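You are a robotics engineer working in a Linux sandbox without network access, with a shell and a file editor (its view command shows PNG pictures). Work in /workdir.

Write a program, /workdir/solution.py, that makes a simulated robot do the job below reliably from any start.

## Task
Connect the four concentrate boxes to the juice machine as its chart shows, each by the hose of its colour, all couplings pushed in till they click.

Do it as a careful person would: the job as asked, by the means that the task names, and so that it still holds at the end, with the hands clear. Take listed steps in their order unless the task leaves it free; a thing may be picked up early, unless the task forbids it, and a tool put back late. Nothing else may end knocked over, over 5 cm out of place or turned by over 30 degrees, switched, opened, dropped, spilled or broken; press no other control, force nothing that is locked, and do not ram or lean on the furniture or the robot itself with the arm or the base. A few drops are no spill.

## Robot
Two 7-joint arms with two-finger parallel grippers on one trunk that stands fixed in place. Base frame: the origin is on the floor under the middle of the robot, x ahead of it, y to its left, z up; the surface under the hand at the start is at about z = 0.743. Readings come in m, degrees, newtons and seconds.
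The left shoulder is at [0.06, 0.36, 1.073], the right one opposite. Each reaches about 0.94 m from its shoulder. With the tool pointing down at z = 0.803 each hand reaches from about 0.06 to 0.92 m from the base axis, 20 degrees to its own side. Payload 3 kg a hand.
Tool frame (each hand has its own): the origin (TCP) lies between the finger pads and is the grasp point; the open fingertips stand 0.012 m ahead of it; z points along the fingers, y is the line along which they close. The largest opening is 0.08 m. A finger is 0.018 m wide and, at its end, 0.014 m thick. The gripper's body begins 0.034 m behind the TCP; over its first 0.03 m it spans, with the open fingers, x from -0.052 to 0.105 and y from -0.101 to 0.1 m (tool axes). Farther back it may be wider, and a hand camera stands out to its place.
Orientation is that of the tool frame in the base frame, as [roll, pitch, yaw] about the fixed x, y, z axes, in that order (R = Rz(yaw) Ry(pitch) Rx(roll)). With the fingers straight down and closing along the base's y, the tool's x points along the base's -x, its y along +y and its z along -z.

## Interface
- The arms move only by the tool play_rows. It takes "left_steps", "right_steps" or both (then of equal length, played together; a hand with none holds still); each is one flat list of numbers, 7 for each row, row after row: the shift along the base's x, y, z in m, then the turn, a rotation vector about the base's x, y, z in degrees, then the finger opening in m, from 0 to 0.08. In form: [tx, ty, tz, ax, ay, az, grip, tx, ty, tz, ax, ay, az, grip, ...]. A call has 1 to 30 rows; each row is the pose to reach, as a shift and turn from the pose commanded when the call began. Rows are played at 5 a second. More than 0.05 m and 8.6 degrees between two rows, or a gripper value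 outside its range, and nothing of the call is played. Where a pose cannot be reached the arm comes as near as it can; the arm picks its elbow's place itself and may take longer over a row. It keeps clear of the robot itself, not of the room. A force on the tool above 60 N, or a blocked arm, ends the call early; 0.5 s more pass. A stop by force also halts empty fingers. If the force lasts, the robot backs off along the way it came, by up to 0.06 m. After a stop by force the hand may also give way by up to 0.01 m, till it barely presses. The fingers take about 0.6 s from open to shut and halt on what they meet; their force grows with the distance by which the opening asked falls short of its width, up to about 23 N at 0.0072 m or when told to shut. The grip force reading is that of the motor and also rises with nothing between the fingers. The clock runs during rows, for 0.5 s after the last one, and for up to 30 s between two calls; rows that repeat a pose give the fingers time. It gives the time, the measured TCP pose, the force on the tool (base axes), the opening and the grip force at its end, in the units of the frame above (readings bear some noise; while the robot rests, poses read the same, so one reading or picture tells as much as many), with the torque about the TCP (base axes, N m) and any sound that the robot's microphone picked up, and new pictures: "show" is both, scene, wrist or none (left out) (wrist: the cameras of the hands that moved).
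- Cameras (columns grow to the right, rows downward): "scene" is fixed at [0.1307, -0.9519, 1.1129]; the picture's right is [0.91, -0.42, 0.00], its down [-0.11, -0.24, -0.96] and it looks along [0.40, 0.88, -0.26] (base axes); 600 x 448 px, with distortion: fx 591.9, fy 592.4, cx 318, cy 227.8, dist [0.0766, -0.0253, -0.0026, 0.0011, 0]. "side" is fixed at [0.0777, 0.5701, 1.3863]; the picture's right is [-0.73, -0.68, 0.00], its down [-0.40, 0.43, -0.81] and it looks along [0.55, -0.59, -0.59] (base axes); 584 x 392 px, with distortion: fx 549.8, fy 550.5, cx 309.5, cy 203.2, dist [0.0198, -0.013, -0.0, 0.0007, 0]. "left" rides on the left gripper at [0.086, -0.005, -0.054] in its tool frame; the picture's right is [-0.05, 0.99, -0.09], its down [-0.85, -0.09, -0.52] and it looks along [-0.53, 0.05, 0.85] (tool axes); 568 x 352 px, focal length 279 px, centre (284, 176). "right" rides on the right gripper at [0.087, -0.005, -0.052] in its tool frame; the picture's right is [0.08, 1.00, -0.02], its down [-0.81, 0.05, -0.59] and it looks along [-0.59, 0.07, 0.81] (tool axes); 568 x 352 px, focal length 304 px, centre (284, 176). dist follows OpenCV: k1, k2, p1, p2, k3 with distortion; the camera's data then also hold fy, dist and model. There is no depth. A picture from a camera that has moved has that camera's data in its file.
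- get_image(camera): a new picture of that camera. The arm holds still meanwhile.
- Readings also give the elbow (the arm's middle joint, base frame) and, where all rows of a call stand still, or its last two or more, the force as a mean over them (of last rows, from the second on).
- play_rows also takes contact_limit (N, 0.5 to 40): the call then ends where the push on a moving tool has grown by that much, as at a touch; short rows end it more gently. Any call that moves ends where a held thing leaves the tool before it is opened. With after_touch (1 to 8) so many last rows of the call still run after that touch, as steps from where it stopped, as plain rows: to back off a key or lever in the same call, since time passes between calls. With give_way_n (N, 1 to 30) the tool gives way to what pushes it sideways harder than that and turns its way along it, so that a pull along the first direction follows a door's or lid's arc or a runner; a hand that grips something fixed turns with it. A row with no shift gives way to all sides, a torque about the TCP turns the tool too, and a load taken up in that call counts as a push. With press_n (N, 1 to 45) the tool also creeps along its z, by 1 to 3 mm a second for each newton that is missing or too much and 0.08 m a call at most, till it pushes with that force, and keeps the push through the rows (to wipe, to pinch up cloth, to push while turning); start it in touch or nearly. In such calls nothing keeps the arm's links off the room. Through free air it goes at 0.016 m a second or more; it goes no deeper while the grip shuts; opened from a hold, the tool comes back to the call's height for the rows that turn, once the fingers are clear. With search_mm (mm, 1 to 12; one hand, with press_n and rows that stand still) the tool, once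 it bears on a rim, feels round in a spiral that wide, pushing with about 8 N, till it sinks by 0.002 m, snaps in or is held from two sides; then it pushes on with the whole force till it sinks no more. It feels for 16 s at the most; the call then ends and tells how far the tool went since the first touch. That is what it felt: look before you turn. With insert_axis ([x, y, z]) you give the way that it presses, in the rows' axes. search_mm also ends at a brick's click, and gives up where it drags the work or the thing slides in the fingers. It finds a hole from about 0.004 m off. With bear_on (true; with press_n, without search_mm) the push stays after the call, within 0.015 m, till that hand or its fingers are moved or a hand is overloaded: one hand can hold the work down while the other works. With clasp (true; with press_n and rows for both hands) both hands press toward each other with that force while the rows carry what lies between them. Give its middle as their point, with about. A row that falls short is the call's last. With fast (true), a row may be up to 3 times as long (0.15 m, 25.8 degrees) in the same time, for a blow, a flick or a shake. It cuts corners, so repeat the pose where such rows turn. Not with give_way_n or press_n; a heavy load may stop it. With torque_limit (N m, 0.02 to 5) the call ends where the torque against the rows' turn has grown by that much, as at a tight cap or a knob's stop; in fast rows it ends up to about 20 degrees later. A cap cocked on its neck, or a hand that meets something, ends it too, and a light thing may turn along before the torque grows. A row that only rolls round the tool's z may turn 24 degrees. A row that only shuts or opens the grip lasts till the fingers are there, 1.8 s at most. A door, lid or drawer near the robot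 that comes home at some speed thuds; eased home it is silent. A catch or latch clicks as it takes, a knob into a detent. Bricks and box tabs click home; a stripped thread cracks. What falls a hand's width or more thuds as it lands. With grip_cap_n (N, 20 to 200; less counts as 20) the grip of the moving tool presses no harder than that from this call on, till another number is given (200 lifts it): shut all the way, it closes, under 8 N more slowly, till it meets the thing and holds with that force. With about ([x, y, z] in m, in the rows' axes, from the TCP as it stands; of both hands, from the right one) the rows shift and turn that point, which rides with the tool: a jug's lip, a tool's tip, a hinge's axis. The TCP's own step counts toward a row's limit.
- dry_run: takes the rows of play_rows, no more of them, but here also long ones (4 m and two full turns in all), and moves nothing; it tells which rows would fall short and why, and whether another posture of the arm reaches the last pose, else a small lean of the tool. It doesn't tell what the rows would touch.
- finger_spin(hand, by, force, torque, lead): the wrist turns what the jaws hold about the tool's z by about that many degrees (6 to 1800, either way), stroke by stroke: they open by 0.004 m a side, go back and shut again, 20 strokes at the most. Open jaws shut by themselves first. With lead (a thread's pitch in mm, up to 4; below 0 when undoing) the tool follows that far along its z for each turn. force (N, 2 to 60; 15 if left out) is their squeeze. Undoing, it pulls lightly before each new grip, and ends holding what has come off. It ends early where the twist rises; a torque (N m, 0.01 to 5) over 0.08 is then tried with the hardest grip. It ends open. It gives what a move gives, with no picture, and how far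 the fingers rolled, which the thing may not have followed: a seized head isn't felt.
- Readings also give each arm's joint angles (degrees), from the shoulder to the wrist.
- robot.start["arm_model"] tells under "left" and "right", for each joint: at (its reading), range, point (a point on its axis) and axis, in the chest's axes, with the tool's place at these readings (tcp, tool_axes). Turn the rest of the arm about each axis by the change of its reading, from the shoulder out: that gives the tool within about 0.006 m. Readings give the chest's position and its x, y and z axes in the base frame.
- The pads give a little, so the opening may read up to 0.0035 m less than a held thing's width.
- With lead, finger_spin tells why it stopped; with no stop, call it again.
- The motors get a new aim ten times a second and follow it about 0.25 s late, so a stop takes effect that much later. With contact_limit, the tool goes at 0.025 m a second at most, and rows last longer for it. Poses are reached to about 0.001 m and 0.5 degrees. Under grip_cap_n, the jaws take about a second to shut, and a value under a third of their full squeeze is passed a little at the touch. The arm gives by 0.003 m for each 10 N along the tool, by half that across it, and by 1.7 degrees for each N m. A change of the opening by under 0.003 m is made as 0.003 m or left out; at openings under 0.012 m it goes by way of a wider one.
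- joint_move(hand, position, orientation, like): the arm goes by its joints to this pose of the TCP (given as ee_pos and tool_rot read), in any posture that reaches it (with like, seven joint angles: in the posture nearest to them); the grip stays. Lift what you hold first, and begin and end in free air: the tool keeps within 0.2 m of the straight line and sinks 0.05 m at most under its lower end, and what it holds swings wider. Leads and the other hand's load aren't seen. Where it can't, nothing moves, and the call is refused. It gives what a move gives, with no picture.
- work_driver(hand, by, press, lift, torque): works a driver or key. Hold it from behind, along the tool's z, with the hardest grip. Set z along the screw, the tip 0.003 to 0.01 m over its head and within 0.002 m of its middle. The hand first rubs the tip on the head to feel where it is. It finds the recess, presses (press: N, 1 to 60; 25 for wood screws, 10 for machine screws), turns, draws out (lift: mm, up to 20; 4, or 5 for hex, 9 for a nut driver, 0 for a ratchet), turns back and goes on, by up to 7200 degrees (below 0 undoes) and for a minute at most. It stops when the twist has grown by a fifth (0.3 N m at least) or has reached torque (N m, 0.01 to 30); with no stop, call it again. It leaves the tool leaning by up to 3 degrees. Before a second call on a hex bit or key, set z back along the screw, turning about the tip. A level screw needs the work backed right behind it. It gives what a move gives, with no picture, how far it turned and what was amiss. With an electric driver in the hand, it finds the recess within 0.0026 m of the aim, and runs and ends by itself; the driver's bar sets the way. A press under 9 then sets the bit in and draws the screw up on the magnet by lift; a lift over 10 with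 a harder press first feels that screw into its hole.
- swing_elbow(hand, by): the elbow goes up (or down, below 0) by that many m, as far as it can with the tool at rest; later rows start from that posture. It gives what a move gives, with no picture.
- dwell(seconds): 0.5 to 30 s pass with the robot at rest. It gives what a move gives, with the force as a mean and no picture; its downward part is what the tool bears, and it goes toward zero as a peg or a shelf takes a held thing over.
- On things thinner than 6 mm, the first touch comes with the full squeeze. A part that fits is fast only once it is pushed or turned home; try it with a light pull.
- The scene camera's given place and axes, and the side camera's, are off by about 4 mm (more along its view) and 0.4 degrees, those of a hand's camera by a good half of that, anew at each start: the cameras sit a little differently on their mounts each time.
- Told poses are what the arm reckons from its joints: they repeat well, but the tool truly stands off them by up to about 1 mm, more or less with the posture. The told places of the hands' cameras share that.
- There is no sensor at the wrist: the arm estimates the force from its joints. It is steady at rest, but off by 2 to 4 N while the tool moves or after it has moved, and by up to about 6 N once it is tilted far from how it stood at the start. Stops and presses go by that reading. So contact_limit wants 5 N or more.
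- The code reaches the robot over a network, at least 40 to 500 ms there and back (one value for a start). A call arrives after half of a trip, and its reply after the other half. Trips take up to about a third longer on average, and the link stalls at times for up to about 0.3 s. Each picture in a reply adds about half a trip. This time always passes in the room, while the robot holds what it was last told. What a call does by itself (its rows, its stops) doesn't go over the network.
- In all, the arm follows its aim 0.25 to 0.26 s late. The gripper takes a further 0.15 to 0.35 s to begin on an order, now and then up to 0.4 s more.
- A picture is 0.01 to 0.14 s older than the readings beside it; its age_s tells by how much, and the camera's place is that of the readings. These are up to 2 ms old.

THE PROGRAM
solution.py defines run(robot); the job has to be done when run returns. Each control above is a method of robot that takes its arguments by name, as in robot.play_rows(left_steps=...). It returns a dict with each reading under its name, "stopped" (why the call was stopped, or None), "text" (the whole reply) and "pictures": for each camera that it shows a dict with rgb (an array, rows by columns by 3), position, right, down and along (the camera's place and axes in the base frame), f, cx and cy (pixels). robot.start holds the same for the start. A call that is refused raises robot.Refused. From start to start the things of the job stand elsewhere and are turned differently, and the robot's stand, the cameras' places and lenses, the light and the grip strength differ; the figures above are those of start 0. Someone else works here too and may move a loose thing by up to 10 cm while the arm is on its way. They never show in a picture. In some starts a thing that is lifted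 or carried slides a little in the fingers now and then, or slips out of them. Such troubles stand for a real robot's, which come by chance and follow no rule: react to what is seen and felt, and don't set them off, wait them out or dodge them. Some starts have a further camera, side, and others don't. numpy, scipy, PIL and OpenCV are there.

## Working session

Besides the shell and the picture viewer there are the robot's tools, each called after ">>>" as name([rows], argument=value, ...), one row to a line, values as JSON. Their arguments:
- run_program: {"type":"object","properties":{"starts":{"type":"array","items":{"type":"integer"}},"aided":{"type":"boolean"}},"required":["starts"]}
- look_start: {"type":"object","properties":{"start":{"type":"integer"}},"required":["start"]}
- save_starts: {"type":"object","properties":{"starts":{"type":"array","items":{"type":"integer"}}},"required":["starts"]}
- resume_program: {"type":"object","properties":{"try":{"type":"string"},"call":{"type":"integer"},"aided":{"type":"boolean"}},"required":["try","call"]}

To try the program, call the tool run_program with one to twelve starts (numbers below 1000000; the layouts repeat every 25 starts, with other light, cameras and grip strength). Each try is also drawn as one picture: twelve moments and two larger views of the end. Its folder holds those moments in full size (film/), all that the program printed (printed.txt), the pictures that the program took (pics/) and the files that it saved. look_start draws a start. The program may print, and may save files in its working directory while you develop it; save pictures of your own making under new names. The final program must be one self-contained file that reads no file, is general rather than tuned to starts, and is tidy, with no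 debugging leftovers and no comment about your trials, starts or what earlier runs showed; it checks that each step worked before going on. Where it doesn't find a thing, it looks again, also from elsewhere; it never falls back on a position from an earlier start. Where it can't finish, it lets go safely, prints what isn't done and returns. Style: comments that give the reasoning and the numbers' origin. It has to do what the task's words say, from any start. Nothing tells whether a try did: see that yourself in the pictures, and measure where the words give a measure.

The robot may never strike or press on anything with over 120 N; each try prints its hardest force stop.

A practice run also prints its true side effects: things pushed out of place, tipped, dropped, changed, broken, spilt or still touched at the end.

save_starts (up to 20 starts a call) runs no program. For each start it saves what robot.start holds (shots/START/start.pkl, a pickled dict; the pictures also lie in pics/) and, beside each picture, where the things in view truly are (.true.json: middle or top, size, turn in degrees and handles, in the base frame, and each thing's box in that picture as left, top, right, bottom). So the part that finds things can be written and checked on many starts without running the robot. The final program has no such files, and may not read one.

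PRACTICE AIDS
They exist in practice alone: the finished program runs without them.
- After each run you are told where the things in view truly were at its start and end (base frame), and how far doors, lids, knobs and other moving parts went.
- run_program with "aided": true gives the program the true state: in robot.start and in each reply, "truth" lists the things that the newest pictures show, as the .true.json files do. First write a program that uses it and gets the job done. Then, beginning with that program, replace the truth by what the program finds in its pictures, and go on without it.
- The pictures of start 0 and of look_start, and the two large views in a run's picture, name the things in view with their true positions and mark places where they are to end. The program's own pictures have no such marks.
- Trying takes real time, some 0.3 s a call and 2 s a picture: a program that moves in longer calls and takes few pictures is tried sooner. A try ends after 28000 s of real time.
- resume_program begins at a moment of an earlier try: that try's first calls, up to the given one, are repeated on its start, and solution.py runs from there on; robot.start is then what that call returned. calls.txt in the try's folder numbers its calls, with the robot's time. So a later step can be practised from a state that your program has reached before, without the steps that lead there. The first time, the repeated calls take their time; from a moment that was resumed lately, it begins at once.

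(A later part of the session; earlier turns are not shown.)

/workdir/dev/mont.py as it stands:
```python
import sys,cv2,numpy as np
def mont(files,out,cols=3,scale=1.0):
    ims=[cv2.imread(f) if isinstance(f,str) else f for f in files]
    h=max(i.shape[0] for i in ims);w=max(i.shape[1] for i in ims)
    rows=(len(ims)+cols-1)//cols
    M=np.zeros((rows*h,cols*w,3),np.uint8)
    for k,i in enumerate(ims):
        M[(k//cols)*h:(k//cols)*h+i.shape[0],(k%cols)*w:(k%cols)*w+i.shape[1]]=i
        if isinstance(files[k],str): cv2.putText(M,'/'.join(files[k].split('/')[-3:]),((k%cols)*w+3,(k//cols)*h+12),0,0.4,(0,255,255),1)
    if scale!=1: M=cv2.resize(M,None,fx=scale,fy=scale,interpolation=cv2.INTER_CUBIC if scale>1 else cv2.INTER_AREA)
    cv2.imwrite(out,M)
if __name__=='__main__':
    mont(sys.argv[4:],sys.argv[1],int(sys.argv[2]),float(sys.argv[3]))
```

>>> run_program(starts=[200,202,204,206,208,213,216,218,219,220,222,224], aided=true)

```text
start 200: the program ran to its end; ended at 19 s after 15 calls; force stops 0; side effects: none; picture: runs/009_start200/film.png
truly, at the start (base frame, m): orange hose middle [0.599, -0.037, 0.75]; orange coupling middle [0.561, 0.245, 0.752], turned -8.0 degrees; orange coupling middle [0.662, -0.317, 0.752], turned 170.0 degrees; green hose middle [0.582, -0.024, 0.75]; green coupling middle [0.525, 0.256, 0.752], turned 172.0 degrees; green coupling middle [0.678, -0.291, 0.753], turned -65.0 degrees; purple hose middle [0.573, -0.128, 0.747]; purple coupling middle [0.568, 0.156, 0.752], turned 161.0 degrees; purple coupling middle [0.596, -0.409, 0.752], turned -170.0 degrees; yellow hose middle [0.495, -0.229, 0.747]; yellow coupling middle [0.527, 0.049, 0.752], turned -176.0 degrees; yellow coupling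 middle [0.539, -0.489, 0.752], turned -143.0 degrees; apple concentrate box middle [0.732, 0.131, 0.838], turned -83.0 degrees; grape concentrate box middle [0.778, -0.325, 0.838], turned -93.0 degrees; orange concentrate box middle [0.746, 0.329, 0.838], turned -46.0 degrees; pineapple concentrate box middle [0.806, -0.492, 0.838], turned -111.0 degrees
truly, at the end (base frame, m): orange hose middle [0.599, -0.037, 0.75]; orange coupling middle [0.561, 0.245, 0.752], turned -8.0 degrees; orange coupling middle [0.662, -0.317, 0.752], turned 170.0 degrees; green hose middle [0.582, -0.024, 0.75]; green coupling middle [0.525, 0.256, 0.752], turned 172.0 degrees; green coupling middle [0.678, -0.291, 0.753], turned -65.0 degrees; purple hose middle [0.573, -0.128, 0.747]; purple coupling middle [0.568, 0.156, 0.752], turned 161.0 degrees; purple coupling middle [0.596, -0.409, 0.752], turned -170.0 degrees; yellow hose middle [0.495, -0.229, 0.747]; yellow coupling middle [0.527, 0.049, 0.752], turned -176.0 degrees; yellow coupling middle [0.539, -0.489, 0.752], turned -143.0 degrees; apple concentrate box middle [0.732, 0.131, 0.838], turned -83.0 degrees; orange concentrate box middle [0.746, 0.329, 0.838], turned -46.0 degrees; grape concentrate box middle [0.778, -0.325, 0.838], turned -93.0 degrees; pineapple concentrate box middle [0.806, -0.492, 0.838], turned -111.0 degrees

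start 202: the program ran to its end; ended at 17 s after 15 calls; force stops 0; side effects: none; picture: runs/009_start202/film.png
truly, at the start (base frame, m): orange hose middle [0.593, -0.114, 0.74]; orange coupling middle [0.656, 0.161, 0.744], turned -14.0 degrees; orange coupling middle [0.587, -0.4, 0.744], turned 86.0 degrees; green hose middle [0.44, -0.269, 0.74]; green coupling middle [0.46, 0.015, 0.744], turned 102.0 degrees; green coupling middle [0.422, -0.553, 0.744], turned 154.0 degrees; purple hose middle [0.543, -0.286, 0.742]; purple coupling middle [0.582, -0.008, 0.745], turned -87.0 degrees; purple coupling middle [0.507, -0.563, 0.744], turned -170.0 degrees; yellow hose middle [0.492, -0.168, 0.74]; yellow coupling middle [0.509, 0.117, 0.744], turned 142.0 degrees; yellow coupling middle [0.474, -0.454, 0.744], turned 167.0 degrees; apple concentrate box middle [0.758, 0.029, 0.83], turned -79.0 degrees; orange concentrate box middle [0.811, 0.193, 0.83], turned -64.0 degrees; grape concentrate box middle [0.721, -0.494, 0.83], turned -102.0 degrees; pineapple concentrate box middle [0.728, -0.643, 0.83], turned -106.0 degrees
truly, at the end (base frame, m): orange hose middle [0.593, -0.114, 0.74]; orange coupling middle [0.656, 0.161, 0.744], turned -14.0 degrees; orange coupling middle [0.587, -0.4, 0.744], turned 86.0 degrees; green hose middle [0.44, -0.269, 0.74]; green coupling middle [0.46, 0.015, 0.744], turned 102.0 degrees; green coupling middle [0.422, -0.553, 0.744], turned 154.0 degrees; purple hose middle [0.543, -0.286, 0.742]; purple coupling middle [0.582, -0.008, 0.745], turned -87.0 degrees; purple coupling middle [0.507, -0.563, 0.744], turned -170.0 degrees; yellow hose middle [0.492, -0.168, 0.74]; yellow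 coupling middle [0.509, 0.117, 0.744], turned 142.0 degrees; yellow coupling middle [0.474, -0.454, 0.744], turned 167.0 degrees; grape concentrate box middle [0.721, -0.494, 0.83], turned -102.0 degrees; orange concentrate box middle [0.811, 0.193, 0.83], turned -64.0 degrees; apple concentrate box middle [0.758, 0.029, 0.83], turned -79.0 degrees

start 204: the program ran to its end; ended at 16 s after 15 calls; force stops 0; side effects: none; picture: runs/009_start204/film.png
truly, at the start (base frame, m): orange hose middle [0.544, 0.113, 0.746]; orange coupling middle [0.493, 0.394, 0.75], turned -175.0 degrees; orange coupling middle [0.558, -0.173, 0.75], turned 109.0 degrees; green hose middle [0.384, 0.028, 0.746]; green coupling middle [0.403, 0.309, 0.75], turned 139.0 degrees; green coupling middle [0.449, -0.237, 0.75], turned -155.0 degrees; purple hose middle [0.505, 0.016, 0.746]; purple coupling middle [0.481, 0.298, 0.75], turned 164.0 degrees; purple coupling middle [0.561, -0.258, 0.75], turned -157.0 degrees; yellow hose middle [0.587, 0.056, 0.746]; yellow coupling middle [0.549, 0.338, 0.75], turned -171.0 degrees; yellow coupling middle [0.668, -0.212, 0.75], turned -143.0 degrees; grape concentrate box middle [0.727, -0.109, 0.836], turned -104.0 degrees; orange concentrate box middle [0.641, 0.521, 0.836], turned -71.0 degrees; apple concentrate box middle [0.705, 0.347, 0.836], turned -72.0 degrees; pineapple concentrate box middle [0.749, -0.283, 0.836], turned -118.0 degrees
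truly, at the end (base frame, m): orange hose middle [0.544, 0.113, 0.746]; orange coupling middle [0.493, 0.394, 0.75], turned -175.0 degrees; orange coupling middle [0.558, -0.173, 0.75], turned 109.0 degrees; green hose middle [0.384, 0.028, 0.746]; green coupling middle [0.403, 0.309, 0.75], turned 139.0 degrees; green coupling middle [0.449, -0.237, 0.75], turned -155.0 degrees; purple hose middle [0.505, 0.016, 0.746]; purple coupling middle [0.481, 0.298, 0.75], turned 164.0 degrees; purple coupling middle [0.561, -0.258, 0.75], turned -157.0 degrees; yellow hose middle [0.587, 0.056, 0.746]; yellow coupling middle [0.549, 0.338, 0.75], turned -171.0 degrees; yellow coupling middle [0.668, -0.212, 0.75], turned -143.0 degrees; apple concentrate box middle [0.705, 0.347, 0.836], turned -72.0 degrees; pineapple concentrate box middle [0.749, -0.283, 0.836], turned -118.0 degrees; grape concentrate box middle [0.727, -0.109, 0.836], turned -104.0 degrees; orange concentrate box middle [0.641, 0.521, 0.836], turned -71.0 degrees

start 206: the program ran to its end; ended at 12 s after 15 calls; force stops 0; side effects: none; picture: runs/009_start206/film.png
truly, at the start (base frame, m): orange hose middle [0.613, -0.057, 0.749]; orange coupling middle [0.613, 0.229, 0.753], turned 172.0 degrees; orange coupling middle [0.613, -0.343, 0.753], turned 140.0 degrees; green hose middle [0.483, -0.097, 0.751]; green coupling middle [0.421, 0.173, 0.753], turned -12.0 degrees; green coupling middle [0.481, -0.381, 0.753], turned 155.0 degrees; purple hose middle [0.625, -0.135, 0.751]; purple coupling middle [0.69, 0.143, 0.753], turned 160.0 degrees; purple coupling middle [0.578, -0.417, 0.753], turned 5.0 degrees; yellow hose middle [0.495, 0.003, 0.75];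 yellow coupling middle [0.511, 0.285, 0.753], turned -5.0 degrees; yellow coupling middle [0.527, -0.269, 0.754], turned -68.0 degrees; apple concentrate box middle [0.746, 0.27, 0.839], turned -64.0 degrees; orange concentrate box middle [0.753, 0.471, 0.839], turned -29.0 degrees; grape concentrate box middle [0.746, -0.248, 0.839], turned -99.0 degrees; pineapple concentrate box middle [0.783, -0.461, 0.839], turned -122.0 degrees
truly, at the end (base frame, m): orange hose middle [0.613, -0.057, 0.749]; orange coupling middle [0.613, 0.229, 0.753], turned 172.0 degrees; orange coupling middle [0.613, -0.343, 0.753], turned 140.0 degrees; green hose middle [0.483, -0.097, 0.751]; green coupling middle [0.421, 0.173, 0.753], turned -12.0 degrees; green coupling middle [0.481, -0.381, 0.753], turned 155.0 degrees; purple hose middle [0.625, -0.135, 0.751]; purple coupling middle [0.69, 0.143, 0.753], turned 160.0 degrees; purple coupling middle [0.578, -0.417, 0.753], turned 5.0 degrees; yellow hose middle [0.495, 0.003, 0.75]; yellow coupling middle [0.511, 0.285, 0.753], turned -5.0 degrees; yellow coupling middle [0.527, -0.269, 0.754], turned -68.0 degrees; apple concentrate box middle [0.746, 0.27, 0.839], turned -64.0 degrees; grape concentrate box middle [0.746, -0.248, 0.839], turned -99.0 degrees; pineapple concentrate box middle [0.783, -0.461, 0.839], turned -122.0 degrees; orange concentrate box middle [0.753, 0.471, 0.839], turned -29.0 degrees

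start 208: the program ran to its end; ended at 18 s after 15 calls; force stops 0; side effects: none; picture: runs/009_start208/film.png
truly, at the start (base frame, m): orange hose middle [0.583, 0.082, 0.746]; orange coupling middle [0.547, 0.365, 0.749], turned 10.0 degrees; orange coupling middle [0.664, -0.191, 0.749], turned -170.0 degrees; green hose middle [0.417, -0.08, 0.745]; green coupling middle [0.493, 0.183, 0.749], turned -129.0 degrees; green coupling middle [0.469, -0.349, 0.749], turned -160.0 degrees; purple hose middle [0.58, -0.038, 0.746]; purple coupling middle [0.519, 0.231, 0.749], turned 59.0 degrees; purple coupling middle [0.675, -0.288, 0.749], turned -139.0 degrees; yellow hose middle [0.452, -0.015, 0.744]; yellow coupling middle [0.44, 0.268, 0.749], turned 170.0 degrees; yellow coupling middle [0.525, -0.281, 0.749], turned -159.0 degrees; grape concentrate box middle [0.76, -0.205, 0.835], turned -81.0 degrees; orange concentrate box middle [0.726, 0.445, 0.835], turned -144.0 degrees; apple concentrate box middle [0.767, 0.237, 0.835], turned -85.0 degrees; pineapple concentrate box middle [0.737, -0.433, 0.835], turned -165.0 degrees
truly, at the end (base frame, m): orange hose middle [0.583, 0.082, 0.746]; orange coupling middle [0.547, 0.365, 0.749], turned 10.0 degrees; orange coupling middle [0.664, -0.191, 0.749], turned -170.0 degrees; green hose middle [0.417, -0.08, 0.745]; green coupling middle [0.493, 0.183, 0.749], turned -129.0 degrees; green coupling middle [0.469, -0.349, 0.749], turned -160.0 degrees; purple hose middle [0.58, -0.038, 0.746]; purple coupling middle [0.519, 0.231, 0.749], turned 59.0 degrees; purple coupling middle [0.675, -0.288, 0.749], turned -139.0 degrees; yellow hose middle [0.452, -0.015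, 0.744]; yellow coupling middle [0.44, 0.268, 0.749], turned 170.0 degrees; yellow coupling middle [0.525, -0.281, 0.749], turned -159.0 degrees; pineapple concentrate box middle [0.737, -0.433, 0.835], turned -165.0 degrees; apple concentrate box middle [0.767, 0.237, 0.835], turned -85.0 degrees; grape concentrate box middle [0.76, -0.205, 0.835], turned -81.0 degrees; orange concentrate box middle [0.726, 0.445, 0.835], turned -144.0 degrees

start 213: the program ran to its end; ended at 13 s after 15 calls; force stops 0; side effects: none; picture: runs/009_start213/film.png
truly, at the start (base frame, m): orange hose middle [0.712, -0.038, 0.753]; orange coupling middle [0.637, 0.231, 0.757], turned -166.0 degrees; orange coupling middle [0.697, -0.318, 0.757], turned 5.0 degrees; green hose middle [0.542, -0.249, 0.754]; green coupling middle [0.508, 0.034, 0.757], turned -161.0 degrees; green coupling middle [0.577, -0.532, 0.757], turned 8.0 degrees; purple hose middle [0.645, -0.157, 0.753]; purple coupling middle [0.643, 0.123, 0.757], turned -180.0 degrees; purple coupling middle [0.599, -0.437, 0.757], turned 155.0 degrees; yellow hose middle [0.553, -0.113, 0.754]; yellow coupling middle [0.533, 0.171, 0.757], turned 4.0 degrees; yellow coupling middle [0.581, -0.397, 0.757], turned -150.0 degrees; apple concentrate box middle [0.811, 0.106, 0.843], turned -89.0 degrees; grape concentrate box middle [0.829, -0.35, 0.843], turned -120.0 degrees
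truly, at the end (base frame, m): orange hose middle [0.712, -0.038, 0.753]; orange coupling middle [0.637, 0.231, 0.757], turned -166.0 degrees; orange coupling middle [0.697, -0.318, 0.757], turned 5.0 degrees; green hose middle [0.542, -0.249, 0.754]; green coupling middle [0.508, 0.034, 0.757], turned -161.0 degrees; green coupling middle [0.577, -0.532, 0.757], turned 8.0 degrees; purple hose middle [0.645, -0.157, 0.753]; purple coupling middle [0.643, 0.123, 0.757], turned -180.0 degrees; purple coupling middle [0.599, -0.437, 0.757], turned 155.0 degrees; yellow hose middle [0.553, -0.113, 0.754]; yellow coupling middle [0.533, 0.171, 0.757], turned 4.0 degrees; yellow coupling middle [0.581, -0.397, 0.757], turned -150.0 degrees; grape concentrate box middle [0.829, -0.35, 0.843], turned -120.0 degrees; apple concentrate box middle [0.811, 0.106, 0.843], turned -89.0 degrees

start 216: the program ran to its end; ended at 14 s after 15 calls; force stops 0; side effects: none; picture: runs/009_start216/film.png
truly, at the start (base frame, m): orange hose middle [0.674, -0.074, 0.753]; orange coupling middle [0.688, 0.212, 0.756], turned 169.0 degrees; orange coupling middle [0.682, -0.357, 0.756], turned -7.0 degrees; green hose middle [0.602, -0.255, 0.752]; green coupling middle [0.549, 0.026, 0.756], turned -79.0 degrees; green coupling middle [0.648, -0.538, 0.756], turned 162.0 degrees; purple hose middle [0.683, -0.179, 0.752]; purple coupling middle [0.781, 0.085, 0.756], turned 80.0 degrees; purple coupling middle [0.685, -0.449, 0.756], turned -164.0 degrees; yellow hose middle [0.564, -0.01, 0.752]; yellow coupling middle [0.673, 0.253, 0.756], turned 102.0 degrees; yellow coupling middle [0.484, -0.28, 0.756], turned 161.0 degrees; grape concentrate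 box middle [0.8, -0.354, 0.842], turned -117.0 degrees; apple concentrate box middle [0.875, 0.127, 0.842], turned -146.0 degrees; pineapple concentrate box middle [0.783, -0.525, 0.842], turned -139.0 degrees; orange concentrate box middle [0.808, 0.321, 0.842], turned -55.0 degrees
truly, at the end (base frame, m): orange hose middle [0.674, -0.074, 0.753]; orange coupling middle [0.688, 0.212, 0.756], turned 169.0 degrees; orange coupling middle [0.682, -0.357, 0.756], turned -7.0 degrees; green hose middle [0.602, -0.255, 0.752]; green coupling middle [0.549, 0.026, 0.756], turned -79.0 degrees; green coupling middle [0.648, -0.538, 0.756], turned 162.0 degrees; purple hose middle [0.683, -0.179, 0.752]; purple coupling middle [0.781, 0.085, 0.756], turned 80.0 degrees; purple coupling middle [0.685, -0.449, 0.756], turned -164.0 degrees; yellow hose middle [0.564, -0.01, 0.752]; yellow coupling middle [0.673, 0.253, 0.756], turned 102.0 degrees; yellow coupling middle [0.484, -0.28, 0.756], turned 161.0 degrees; grape concentrate box middle [0.8, -0.354, 0.842], turned -117.0 degrees; orange concentrate box middle [0.808, 0.321, 0.842], turned -55.0 degrees; pineapple concentrate box middle [0.783, -0.525, 0.842], turned -139.0 degrees; apple concentrate box middle [0.875, 0.127, 0.842], turned -146.0 degrees

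start 218: the program ran to its end; ended at 15 s after 15 calls; force stops 0; side effects: none; picture: runs/009_start218/film.png
truly, at the start (base frame, m): orange hose middle [0.73, -0.053, 0.742]; orange coupling middle [0.759, 0.231, 0.746], turned 155.0 degrees; orange coupling middle [0.729, -0.338, 0.746], turned 155.0 degrees; green hose middle [0.517, -0.265, 0.742]; green coupling middle [0.561, 0.018, 0.746], turned 10.0 degrees; green coupling middle [0.466, -0.547, 0.746], turned 139.0 degrees; purple hose middle [0.651, -0.263, 0.744]; purple coupling middle [0.665, 0.022, 0.747], turned -92.0 degrees; purple coupling middle [0.636, -0.548, 0.746], turned -26.0 degrees; yellow hose middle [0.647, -0.109, 0.742]; yellow coupling middle [0.702, 0.164, 0.746], turned 176.0 degrees; yellow coupling middle [0.538, -0.371, 0.746], turned 145.0 degrees; grape concentrate box middle [0.816, -0.443, 0.832], turned -91.0 degrees; pineapple concentrate box middle [0.765, -0.586, 0.832], turned -82.0 degrees
truly, at the end (base frame, m): orange hose middle [0.73, -0.053, 0.742]; orange coupling middle [0.759, 0.231, 0.746], turned 155.0 degrees; orange coupling middle [0.729, -0.338, 0.746], turned 155.0 degrees; green hose middle [0.517, -0.265, 0.742]; green coupling middle [0.561, 0.018, 0.746], turned 10.0 degrees; green coupling middle [0.466, -0.547, 0.746], turned 139.0 degrees; purple hose middle [0.651, -0.263, 0.744]; purple coupling middle [0.665, 0.022, 0.747], turned -92.0 degrees; purple coupling middle [0.636, -0.548, 0.746], turned -26.0 degrees; yellow hose middle [0.647, -0.109, 0.742]; yellow coupling middle [0.702, 0.164, 0.746], turned 176.0 degrees; yellow coupling middle [0.538, -0.371, 0.746], turned 145.0 degrees; grape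 concentrate box middle [0.816, -0.443, 0.832], turned -91.0 degrees; pineapple concentrate box middle [0.765, -0.586, 0.832], turned -82.0 degrees

start 219: the program ran to its end; ended at 12 s after 15 calls; force stops 0; side effects: none; picture: runs/009_start219/film.png
truly, at the start (base frame, m): orange hose middle [0.678, 0.077, 0.752]; orange coupling middle [0.605, 0.348, 0.756], turned -167.0 degrees; orange coupling middle [0.668, -0.203, 0.756], turned 13.0 degrees; green hose middle [0.466, -0.014, 0.752]; green coupling middle [0.452, 0.271, 0.756], turned 106.0 degrees; green coupling middle [0.469, -0.301, 0.756], turned 137.0 degrees; purple hose middle [0.604, -0.09, 0.752]; purple coupling middle [0.641, 0.193, 0.756], turned 119.0 degrees; purple coupling middle [0.575, -0.374, 0.756], turned 157.0 degrees; yellow hose middle [0.577, -0.032, 0.752]; yellow coupling middle [0.591, 0.244, 0.756], turned 170.0 degrees; yellow coupling middle [0.499, -0.305, 0.756], turned 153.0 degrees; apple concentrate box middle [0.789, 0.185, 0.842], turned -111.0 degrees; grape concentrate box middle [0.793, -0.34, 0.842], turned -94.0 degrees; orange concentrate box middle [0.824, 0.376, 0.842], turned -48.0 degrees; pineapple concentrate box middle [0.745, -0.507, 0.842], turned -124.0 degrees
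truly, at the end (base frame, m): orange hose middle [0.678, 0.077, 0.752]; orange coupling middle [0.605, 0.348, 0.756], turned -167.0 degrees; orange coupling middle [0.668, -0.203, 0.756], turned 13.0 degrees; green hose middle [0.466, -0.014, 0.752]; green coupling middle [0.452, 0.271, 0.756], turned 106.0 degrees; green coupling middle [0.469, -0.301, 0.756], turned 137.0 degrees; purple hose middle [0.604, -0.09, 0.752]; purple coupling middle [0.641, 0.193, 0.756], turned 119.0 degrees; purple coupling middle [0.575, -0.374, 0.756], turned 157.0 degrees; yellow hose middle [0.577, -0.032, 0.752]; yellow coupling middle [0.591, 0.244, 0.756], turned 170.0 degrees; yellow coupling middle [0.499, -0.305, 0.756], turned 153.0 degrees; apple concentrate box middle [0.789, 0.185, 0.842], turned -111.0 degrees; grape concentrate box middle [0.793, -0.34, 0.842], turned -94.0 degrees; pineapple concentrate box middle [0.745, -0.507, 0.842], turned -124.0 degrees; orange concentrate box middle [0.824, 0.376, 0.842], turned -48.0 degrees

start 220: the program ran to its end; ended at 15 s after 15 calls; force stops 0; side effects: none; picture: runs/009_start220/film.png
truly, at the start (base frame, m): orange hose middle [0.678, 0.199, 0.743]; orange coupling middle [0.666, 0.483, 0.746], turned 177.0 degrees; orange coupling middle [0.728, -0.077, 0.746], turned -68.0 degrees; green hose middle [0.533, 0.13, 0.743]; green coupling middle [0.434, 0.394, 0.746], turned -64.0 degrees; green coupling middle [0.561, -0.15, 0.746], turned 3.0 degrees; purple hose middle [0.673, -0.017, 0.743]; purple coupling middle [0.612, 0.259, 0.746], turned -68.0 degrees; purple coupling middle [0.721, -0.297, 0.746], turned 69.0 degrees; yellow hose middle [0.588, 0.048, 0.743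]; yellow coupling middle [0.495, 0.318, 0.746], turned 101.0 degrees; yellow coupling middle [0.667, -0.227, 0.746], turned 158.0 degrees; grape concentrate box middle [0.867, -0.082, 0.832], turned -99.0 degrees; apple concentrate box middle [0.781, 0.36, 0.832], turned -57.0 degrees; pineapple concentrate box middle [0.912, -0.302, 0.832], turned -73.0 degrees; orange concentrate box middle [0.781, 0.582, 0.832], turned -69.0 degrees
truly, at the end (base frame, m): orange hose middle [0.678, 0.199, 0.743]; orange coupling middle [0.666, 0.483, 0.746], turned 177.0 degrees; orange coupling middle [0.728, -0.077, 0.746], turned -68.0 degrees; green hose middle [0.533, 0.13, 0.743]; green coupling middle [0.434, 0.394, 0.746], turned -64.0 degrees; green coupling middle [0.561, -0.15, 0.746], turned 3.0 degrees; purple hose middle [0.673, -0.017, 0.743]; purple coupling middle [0.612, 0.259, 0.746], turned -68.0 degrees; purple coupling middle [0.721, -0.297, 0.746], turned 69.0 degrees; yellow hose middle [0.588, 0.048, 0.743]; yellow coupling middle [0.495, 0.318, 0.746], turned 101.0 degrees; yellow coupling middle [0.667, -0.227, 0.746], turned 158.0 degrees; apple concentrate box middle [0.781, 0.36, 0.832], turned -57.0 degrees

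start 222: the program ran to its end; ended at 14 s after 15 calls; force stops 0; side effects: none; picture: runs/009_start222/film.png
truly, at the start (base frame, m): orange hose middle [0.613, -0.139, 0.747]; orange coupling middle [0.628, 0.142, 0.752], turned -173.0 degrees; orange coupling middle [0.577, -0.421, 0.752], turned 156.0 degrees; green hose middle [0.422, -0.136, 0.747]; green coupling middle [0.463, 0.143, 0.752], turned 180.0 degrees; green coupling middle [0.435, -0.408, 0.752], turned -155.0 degrees; purple hose middle [0.527, -0.17, 0.749]; purple coupling middle [0.501, 0.115, 0.752], turned -84.0 degrees; purple coupling middle [0.541, -0.456, 0.752], turned 111.0 degrees; yellow hose middle [0.515, 0.016, 0.747]; yellow coupling middle [0.56, 0.299, 0.752], turned 155.0 degrees; yellow coupling middle [0.48, -0.268, 0.752], turned 159.0 degrees; grape concentrate box middle [0.718, -0.288, 0.838], turned -97.0 degrees; apple concentrate box middle [0.767, 0.178, 0.838], turned -85.0 degrees; orange concentrate box middle [0.698, 0.341, 0.838], turned -117.0 degrees; pineapple concentrate box middle [0.738, -0.509, 0.838], turned -92.0 degrees
truly, at the end (base frame, m): orange hose middle [0.613, -0.139, 0.747]; orange coupling middle [0.628, 0.142, 0.752], turned -173.0 degrees; orange coupling middle [0.577, -0.421, 0.752], turned 156.0 degrees; green hose middle [0.422, -0.136, 0.747]; green coupling middle [0.463, 0.143, 0.752], turned 180.0 degrees; green coupling middle [0.435, -0.408, 0.752], turned -155.0 degrees; purple hose middle [0.527, -0.17, 0.749]; purple coupling middle [0.501, 0.115, 0.752], turned -84.0 degrees; purple coupling middle [0.541, -0.456, 0.752], turned 111.0 degrees; yellow hose middle [0.515, 0.016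, 0.747]; yellow coupling middle [0.56, 0.299, 0.752], turned 155.0 degrees; yellow coupling middle [0.48, -0.268, 0.752], turned 159.0 degrees; grape concentrate box middle [0.718, -0.288, 0.838], turned -97.0 degrees; orange concentrate box middle [0.698, 0.341, 0.838], turned -117.0 degrees; apple concentrate box middle [0.767, 0.178, 0.838], turned -85.0 degrees; pineapple concentrate box middle [0.738, -0.509, 0.838], turned -92.0 degrees

start 224: the program ran to its end; ended at 12 s after 15 calls; force stops 0; side effects: none; picture: runs/009_start224/film.png
truly, at the start (base frame, m): orange hose middle [0.601, -0.027, 0.738]; orange coupling middle [0.601, 0.259, 0.741], turned 170.0 degrees; orange coupling middle [0.581, -0.313, 0.742], turned -97.0 degrees; green hose middle [0.431, -0.19, 0.737]; green coupling middle [0.376, 0.091, 0.741], turned 87.0 degrees; green coupling middle [0.463, -0.475, 0.741], turned 116.0 degrees; purple hose middle [0.554, -0.107, 0.737]; purple coupling middle [0.553, 0.173, 0.741], turned -16.0 degrees; purple coupling middle [0.64, -0.375, 0.741], turned 158.0 degrees; yellow hose middle [0.501, 0.033, 0.737]; yellow coupling middle [0.511, 0.319, 0.741], turned -14.0 degrees; yellow coupling middle [0.513, -0.253, 0.741], turned 175.0 degrees; grape concentrate box middle [0.749, -0.337, 0.827], turned -98.0 degrees; apple concentrate box middle [0.727, 0.14, 0.827], turned -61.0 degrees; orange concentrate box middle [0.733, 0.342, 0.827], turned -133.0 degrees; pineapple concentrate box middle [0.761, -0.516, 0.827], turned -130.0 degrees
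truly, at the end (base frame, m): orange hose middle [0.601, -0.027, 0.738]; orange coupling middle [0.601, 0.259, 0.741], turned 170.0 degrees; orange coupling middle [0.581, -0.313, 0.742], turned -97.0 degrees; green hose middle [0.431, -0.19, 0.737]; green coupling middle [0.376, 0.091, 0.741], turned 87.0 degrees; green coupling middle [0.463, -0.475, 0.741], turned 116.0 degrees; purple hose middle [0.554, -0.107, 0.737]; purple coupling middle [0.553, 0.173, 0.741], turned -16.0 degrees; purple coupling middle [0.64, -0.375, 0.741], turned 158.0 degrees; yellow hose middle [0.501, 0.033, 0.737]; yellow coupling middle [0.511, 0.319, 0.741], turned -14.0 degrees; yellow coupling middle [0.513, -0.253, 0.741], turned 175.0 degrees; apple concentrate box middle [0.727, 0.14, 0.827], turned -61.0 degrees; grape concentrate box middle [0.749, -0.337, 0.827], turned -98.0 degrees; orange concentrate box middle [0.733, 0.342, 0.827], turned -133.0 degrees; pineapple concentrate box middle [0.761, -0.516, 0.827], turned -130.0 degrees
```

```bash
cd /workdir; tail -3 runs/009_start200/log.txt; python3 dev/mont.py view/a.png 6 0.58 $(for d in runs/009_*; do ls $d/pics/*.png | tail -7 | head -6; done)
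```

```text
go t 16.3 [0.5199, -0.3197, 1.0996] [179.6, -25.1, -179.7] F [0.3, 0.7, -0.6] T [-0.11, 0.12, 0.01] gap 0.0799 0.1 stop  []
{'stopped': None, 'text': 'left hand would fall short: row 4 (row 4: the arm is stretched; short by 0.202 m and 66.0 degrees; no clear posture reaches the last pose from here)', 'left hand would fall short': 'row 4 (row 4: the arm is stretched; short by 0.202 m and 66.0 degrees; no clear posture reaches the last pose from here)', 'truth': [{'name': 'orange hose', 'centre': [0.599, -0.037, 0.75], 'corners': [[0.557, 0.219, 0.752], [0.659, -0.291, 0.752], [0.659, -0.291, 0.752], [0.557, 0.219, 0.752]], 'top_z': 0.756}, {'name': 'orange coupling', 'centre': [0.561, 0.245, 0.752], 'size': [0.018, 0.018, 0.056], 'yaw': -8.0, 'tilt': 90, 'foot_top_z': [0.742, 0.762]}, {'name': 'orange coupling', 'centre': [0.662, -0.317, 0.752], 'size': [0.018, 0.018, 0.056], 'yaw': 170.0, 'tilt': 90, 'foot_top_z': [0.743, 0.761]}, {'name': 'green hose', 'centre': [0.582, -0.024, 0.75], 'corners': [[0.528, 0.23, 0.752], [0.667, -0.268, 0.754], [0.667, -0.268, 0.754], [0.528, 0.23, 0.752]], 'top_z': 0.755}, {'name': 'green coupling', 'centre': [0.525, 0.256, 0.752], 'size': [0.018, 0.018, 0.056], 'yaw': 172.0, 'tilt': 90, 'foot_top_z': [0.743, 0.761]}, {'name': 'green coupling', 'centre': [0.678, -0.291, 0.753], 'size': [0.018, 0.018, 0.056], 'yaw': -65.0, 'tilt': 87, 'foot_top_z': [0.742, 0.763]}, {'name': 'purple hose', 'centre': [0.573, -0.128, 0.747], 'corners': [[0.59, -0.384, 0.752], [0.59, -0.384, 0.752], [0.571, 0.13, 0.752], [0.571, 0.13, 0.752]], 'top_z': 0.752}, {'name': 'purple coupling', 'centre': [0.568, 0.156, 0.752], 'size': [0.018, 0.018, 0.056], 'yaw': 161.0, 'tilt': 90, 'foot_top_z': [0.743, 0.761]}, {'name': 'purple coupling', 'centre': [0.596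, -0.409, 0.752], 'size': [0.018, 0.018, 0.056], 'yaw': -170.0, 'tilt': 90, 'foot_top_z': [0.743, 0.761]}, {'name': 'yellow hose', 'centre': [0.495, -0.229, 0.747], 'corners': [[0.524, -0.468, 0.752], [0.524, -0.468, 0.752], [0.526, 0.023, 0.752], [0.526, 0.023, 0.752]], 'top_z': 0.752}, {'name': 'yellow coupling', 'centre': [0.527, 0.049, 0.752], 'size': [0.018, 0.018, 0.056], 'yaw': -176.0, 'tilt': 90, 'foot_top_z': [0.743, 0.761]}, {'name': 'yellow coupling', 'centre': [0.539, -0.489, 0.752], 'size': [0.018, 0.018, 0.056], 'yaw': -143.0, 'tilt': 90, 'foot_top_z': [0.743, 0.761]}, {'name': 'apple concentrate box', 'centre': [0.732, 0.131, 0.838], 'size': [0.105, 0.16, 0.19], 'yaw': -83.0, 'tilt': 0, 'foot_top_z': [0.743, 0.933]}, {'name': 'orange concentrate box', 'centre': [0.746, 0.329, 0.838], 'size': [0.105, 0.16, 0.19], 'yaw': -46.0, 'tilt': 0, 'foot_top_z': [0.743, 0.933]}, {'name': 'grape concentrate box', 'centre': [0.778, -0.325, 0.838], 'size': [0.105, 0.16, 0.19], 'yaw': -93.0, 'tilt': 0, 'foot_top_z': [0.743, 0.933]}, {'name': 'pineapple concentrate box', 'centre': [0.806, -0.492, 0.838], 'size': [0.105, 0.16, 0.19], 'yaw': -111.0, 'tilt': 0, 'foot_top_z': [0.743, 0.933]}], 'pictures': {}} 0.690986156463623
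{'stopped': None, 'text': 'every row is in reach', 'every row is in reach': '', 'truth': [{'name': 'orange hose', 'centre': [0.599, -0.037, 0.75], 'corners': [[0.557, 0.219, 0.752], [0.659, -0.291, 0.752], [0.659, -0.291, 0.752], [0.557, 0.219, 0.752]], 'top_z': 0.756}, {'name': 'orange coupling', 'centre': [0.561, 0.245, 0.752], 'size': [0.018, 0.018, 0.056], 'yaw': -8.0, 'tilt': 90, 'foot_top_z': [0.742, 0.762]}, {'name': 'orange coupling', 'centre': [0.662, -0.317, 0.752], 'size': [0.018, 0.018, 0.056], 'yaw': 170.0, 'tilt': 90, 'foot_top_z': [0.743, 0.761]}, {'name': 'green hose', 'centre': [0.582, -0.024, 0.75], 'corners': [[0.528, 0.23, 0.752], [0.667, -0.268, 0.754], [0.667, -0.268, 0.754], [0.528, 0.23, 0.752]], 'top_z': 0.755}, {'name': 'green coupling', 'centre': [0.525, 0.256, 0.752], 'size': [0.018, 0.018, 0.056], 'yaw': 172.0, 'tilt': 90, 'foot_top_z': [0.743, 0.761]}, {'name': 'green coupling', 'centre': [0.678, -0.291, 0.753], 'size': [0.018, 0.018, 0.056], 'yaw': -65.0, 'tilt': 87, 'foot_top_z': [0.742, 0.763]}, {'name': 'purple hose', 'centre': [0.573, -0.128, 0.747], 'corners': [[0.59, -0.384, 0.752], [0.59, -0.384, 0.752], [0.571, 0.13, 0.752], [0.571, 0.13, 0.752]], 'top_z': 0.752}, {'name': 'purple coupling', 'centre': [0.568, 0.156, 0.752], 'size': [0.018, 0.018, 0.056], 'yaw': 161.0, 'tilt': 90, 'foot_top_z': [0.743, 0.761]}, {'name': 'purple coupling', 'centre': [0.596, -0.409, 0.752], 'size': [0.018, 0.018, 0.056], 'yaw': -170.0, 'tilt': 90, 'foot_top_z': [0.743, 0.761]}, {'name': 'yellow hose', 'centre': [0.495, -0.229, 0.747], 'corners': [[0.524, -0.468, 0.752], [0.524, -0.468, 0.752], [0.526, 0.023, 0.752], [0.526, 0.023, 0.752]], 'top_z': 0.752}, {'name': 'yellow coupling', 'centre': [0.527, 0.049, 0.752], 'size': [0.018, 0.018, 0.056], 'yaw':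 -176.0, 'tilt': 90, 'foot_top_z': [0.743, 0.761]}, {'name': 'yellow coupling', 'centre': [0.539, -0.489, 0.752], 'size': [0.018, 0.018, 0.056], 'yaw': -143.0, 'tilt': 90, 'foot_top_z': [0.743, 0.761]}, {'name': 'apple concentrate box', 'centre': [0.732, 0.131, 0.838], 'size': [0.105, 0.16, 0.19], 'yaw': -83.0, 'tilt': 0, 'foot_top_z': [0.743, 0.933]}, {'name': 'orange concentrate box', 'centre': [0.746, 0.329, 0.838], 'size': [0.105, 0.16, 0.19], 'yaw': -46.0, 'tilt': 0, 'foot_top_z': [0.743, 0.933]}, {'name': 'grape concentrate box', 'centre': [0.778, -0.325, 0.838], 'size': [0.105, 0.16, 0.19], 'yaw': -93.0, 'tilt': 0, 'foot_top_z': [0.743, 0.933]}, {'name': 'pineapple concentrate box', 'centre': [0.806, -0.492, 0.838], 'size': [0.105, 0.16, 0.19], 'yaw': -111.0, 'tilt': 0, 'foot_top_z': [0.743, 0.933]}], 'pictures': {}} 0.8871796131134033
```

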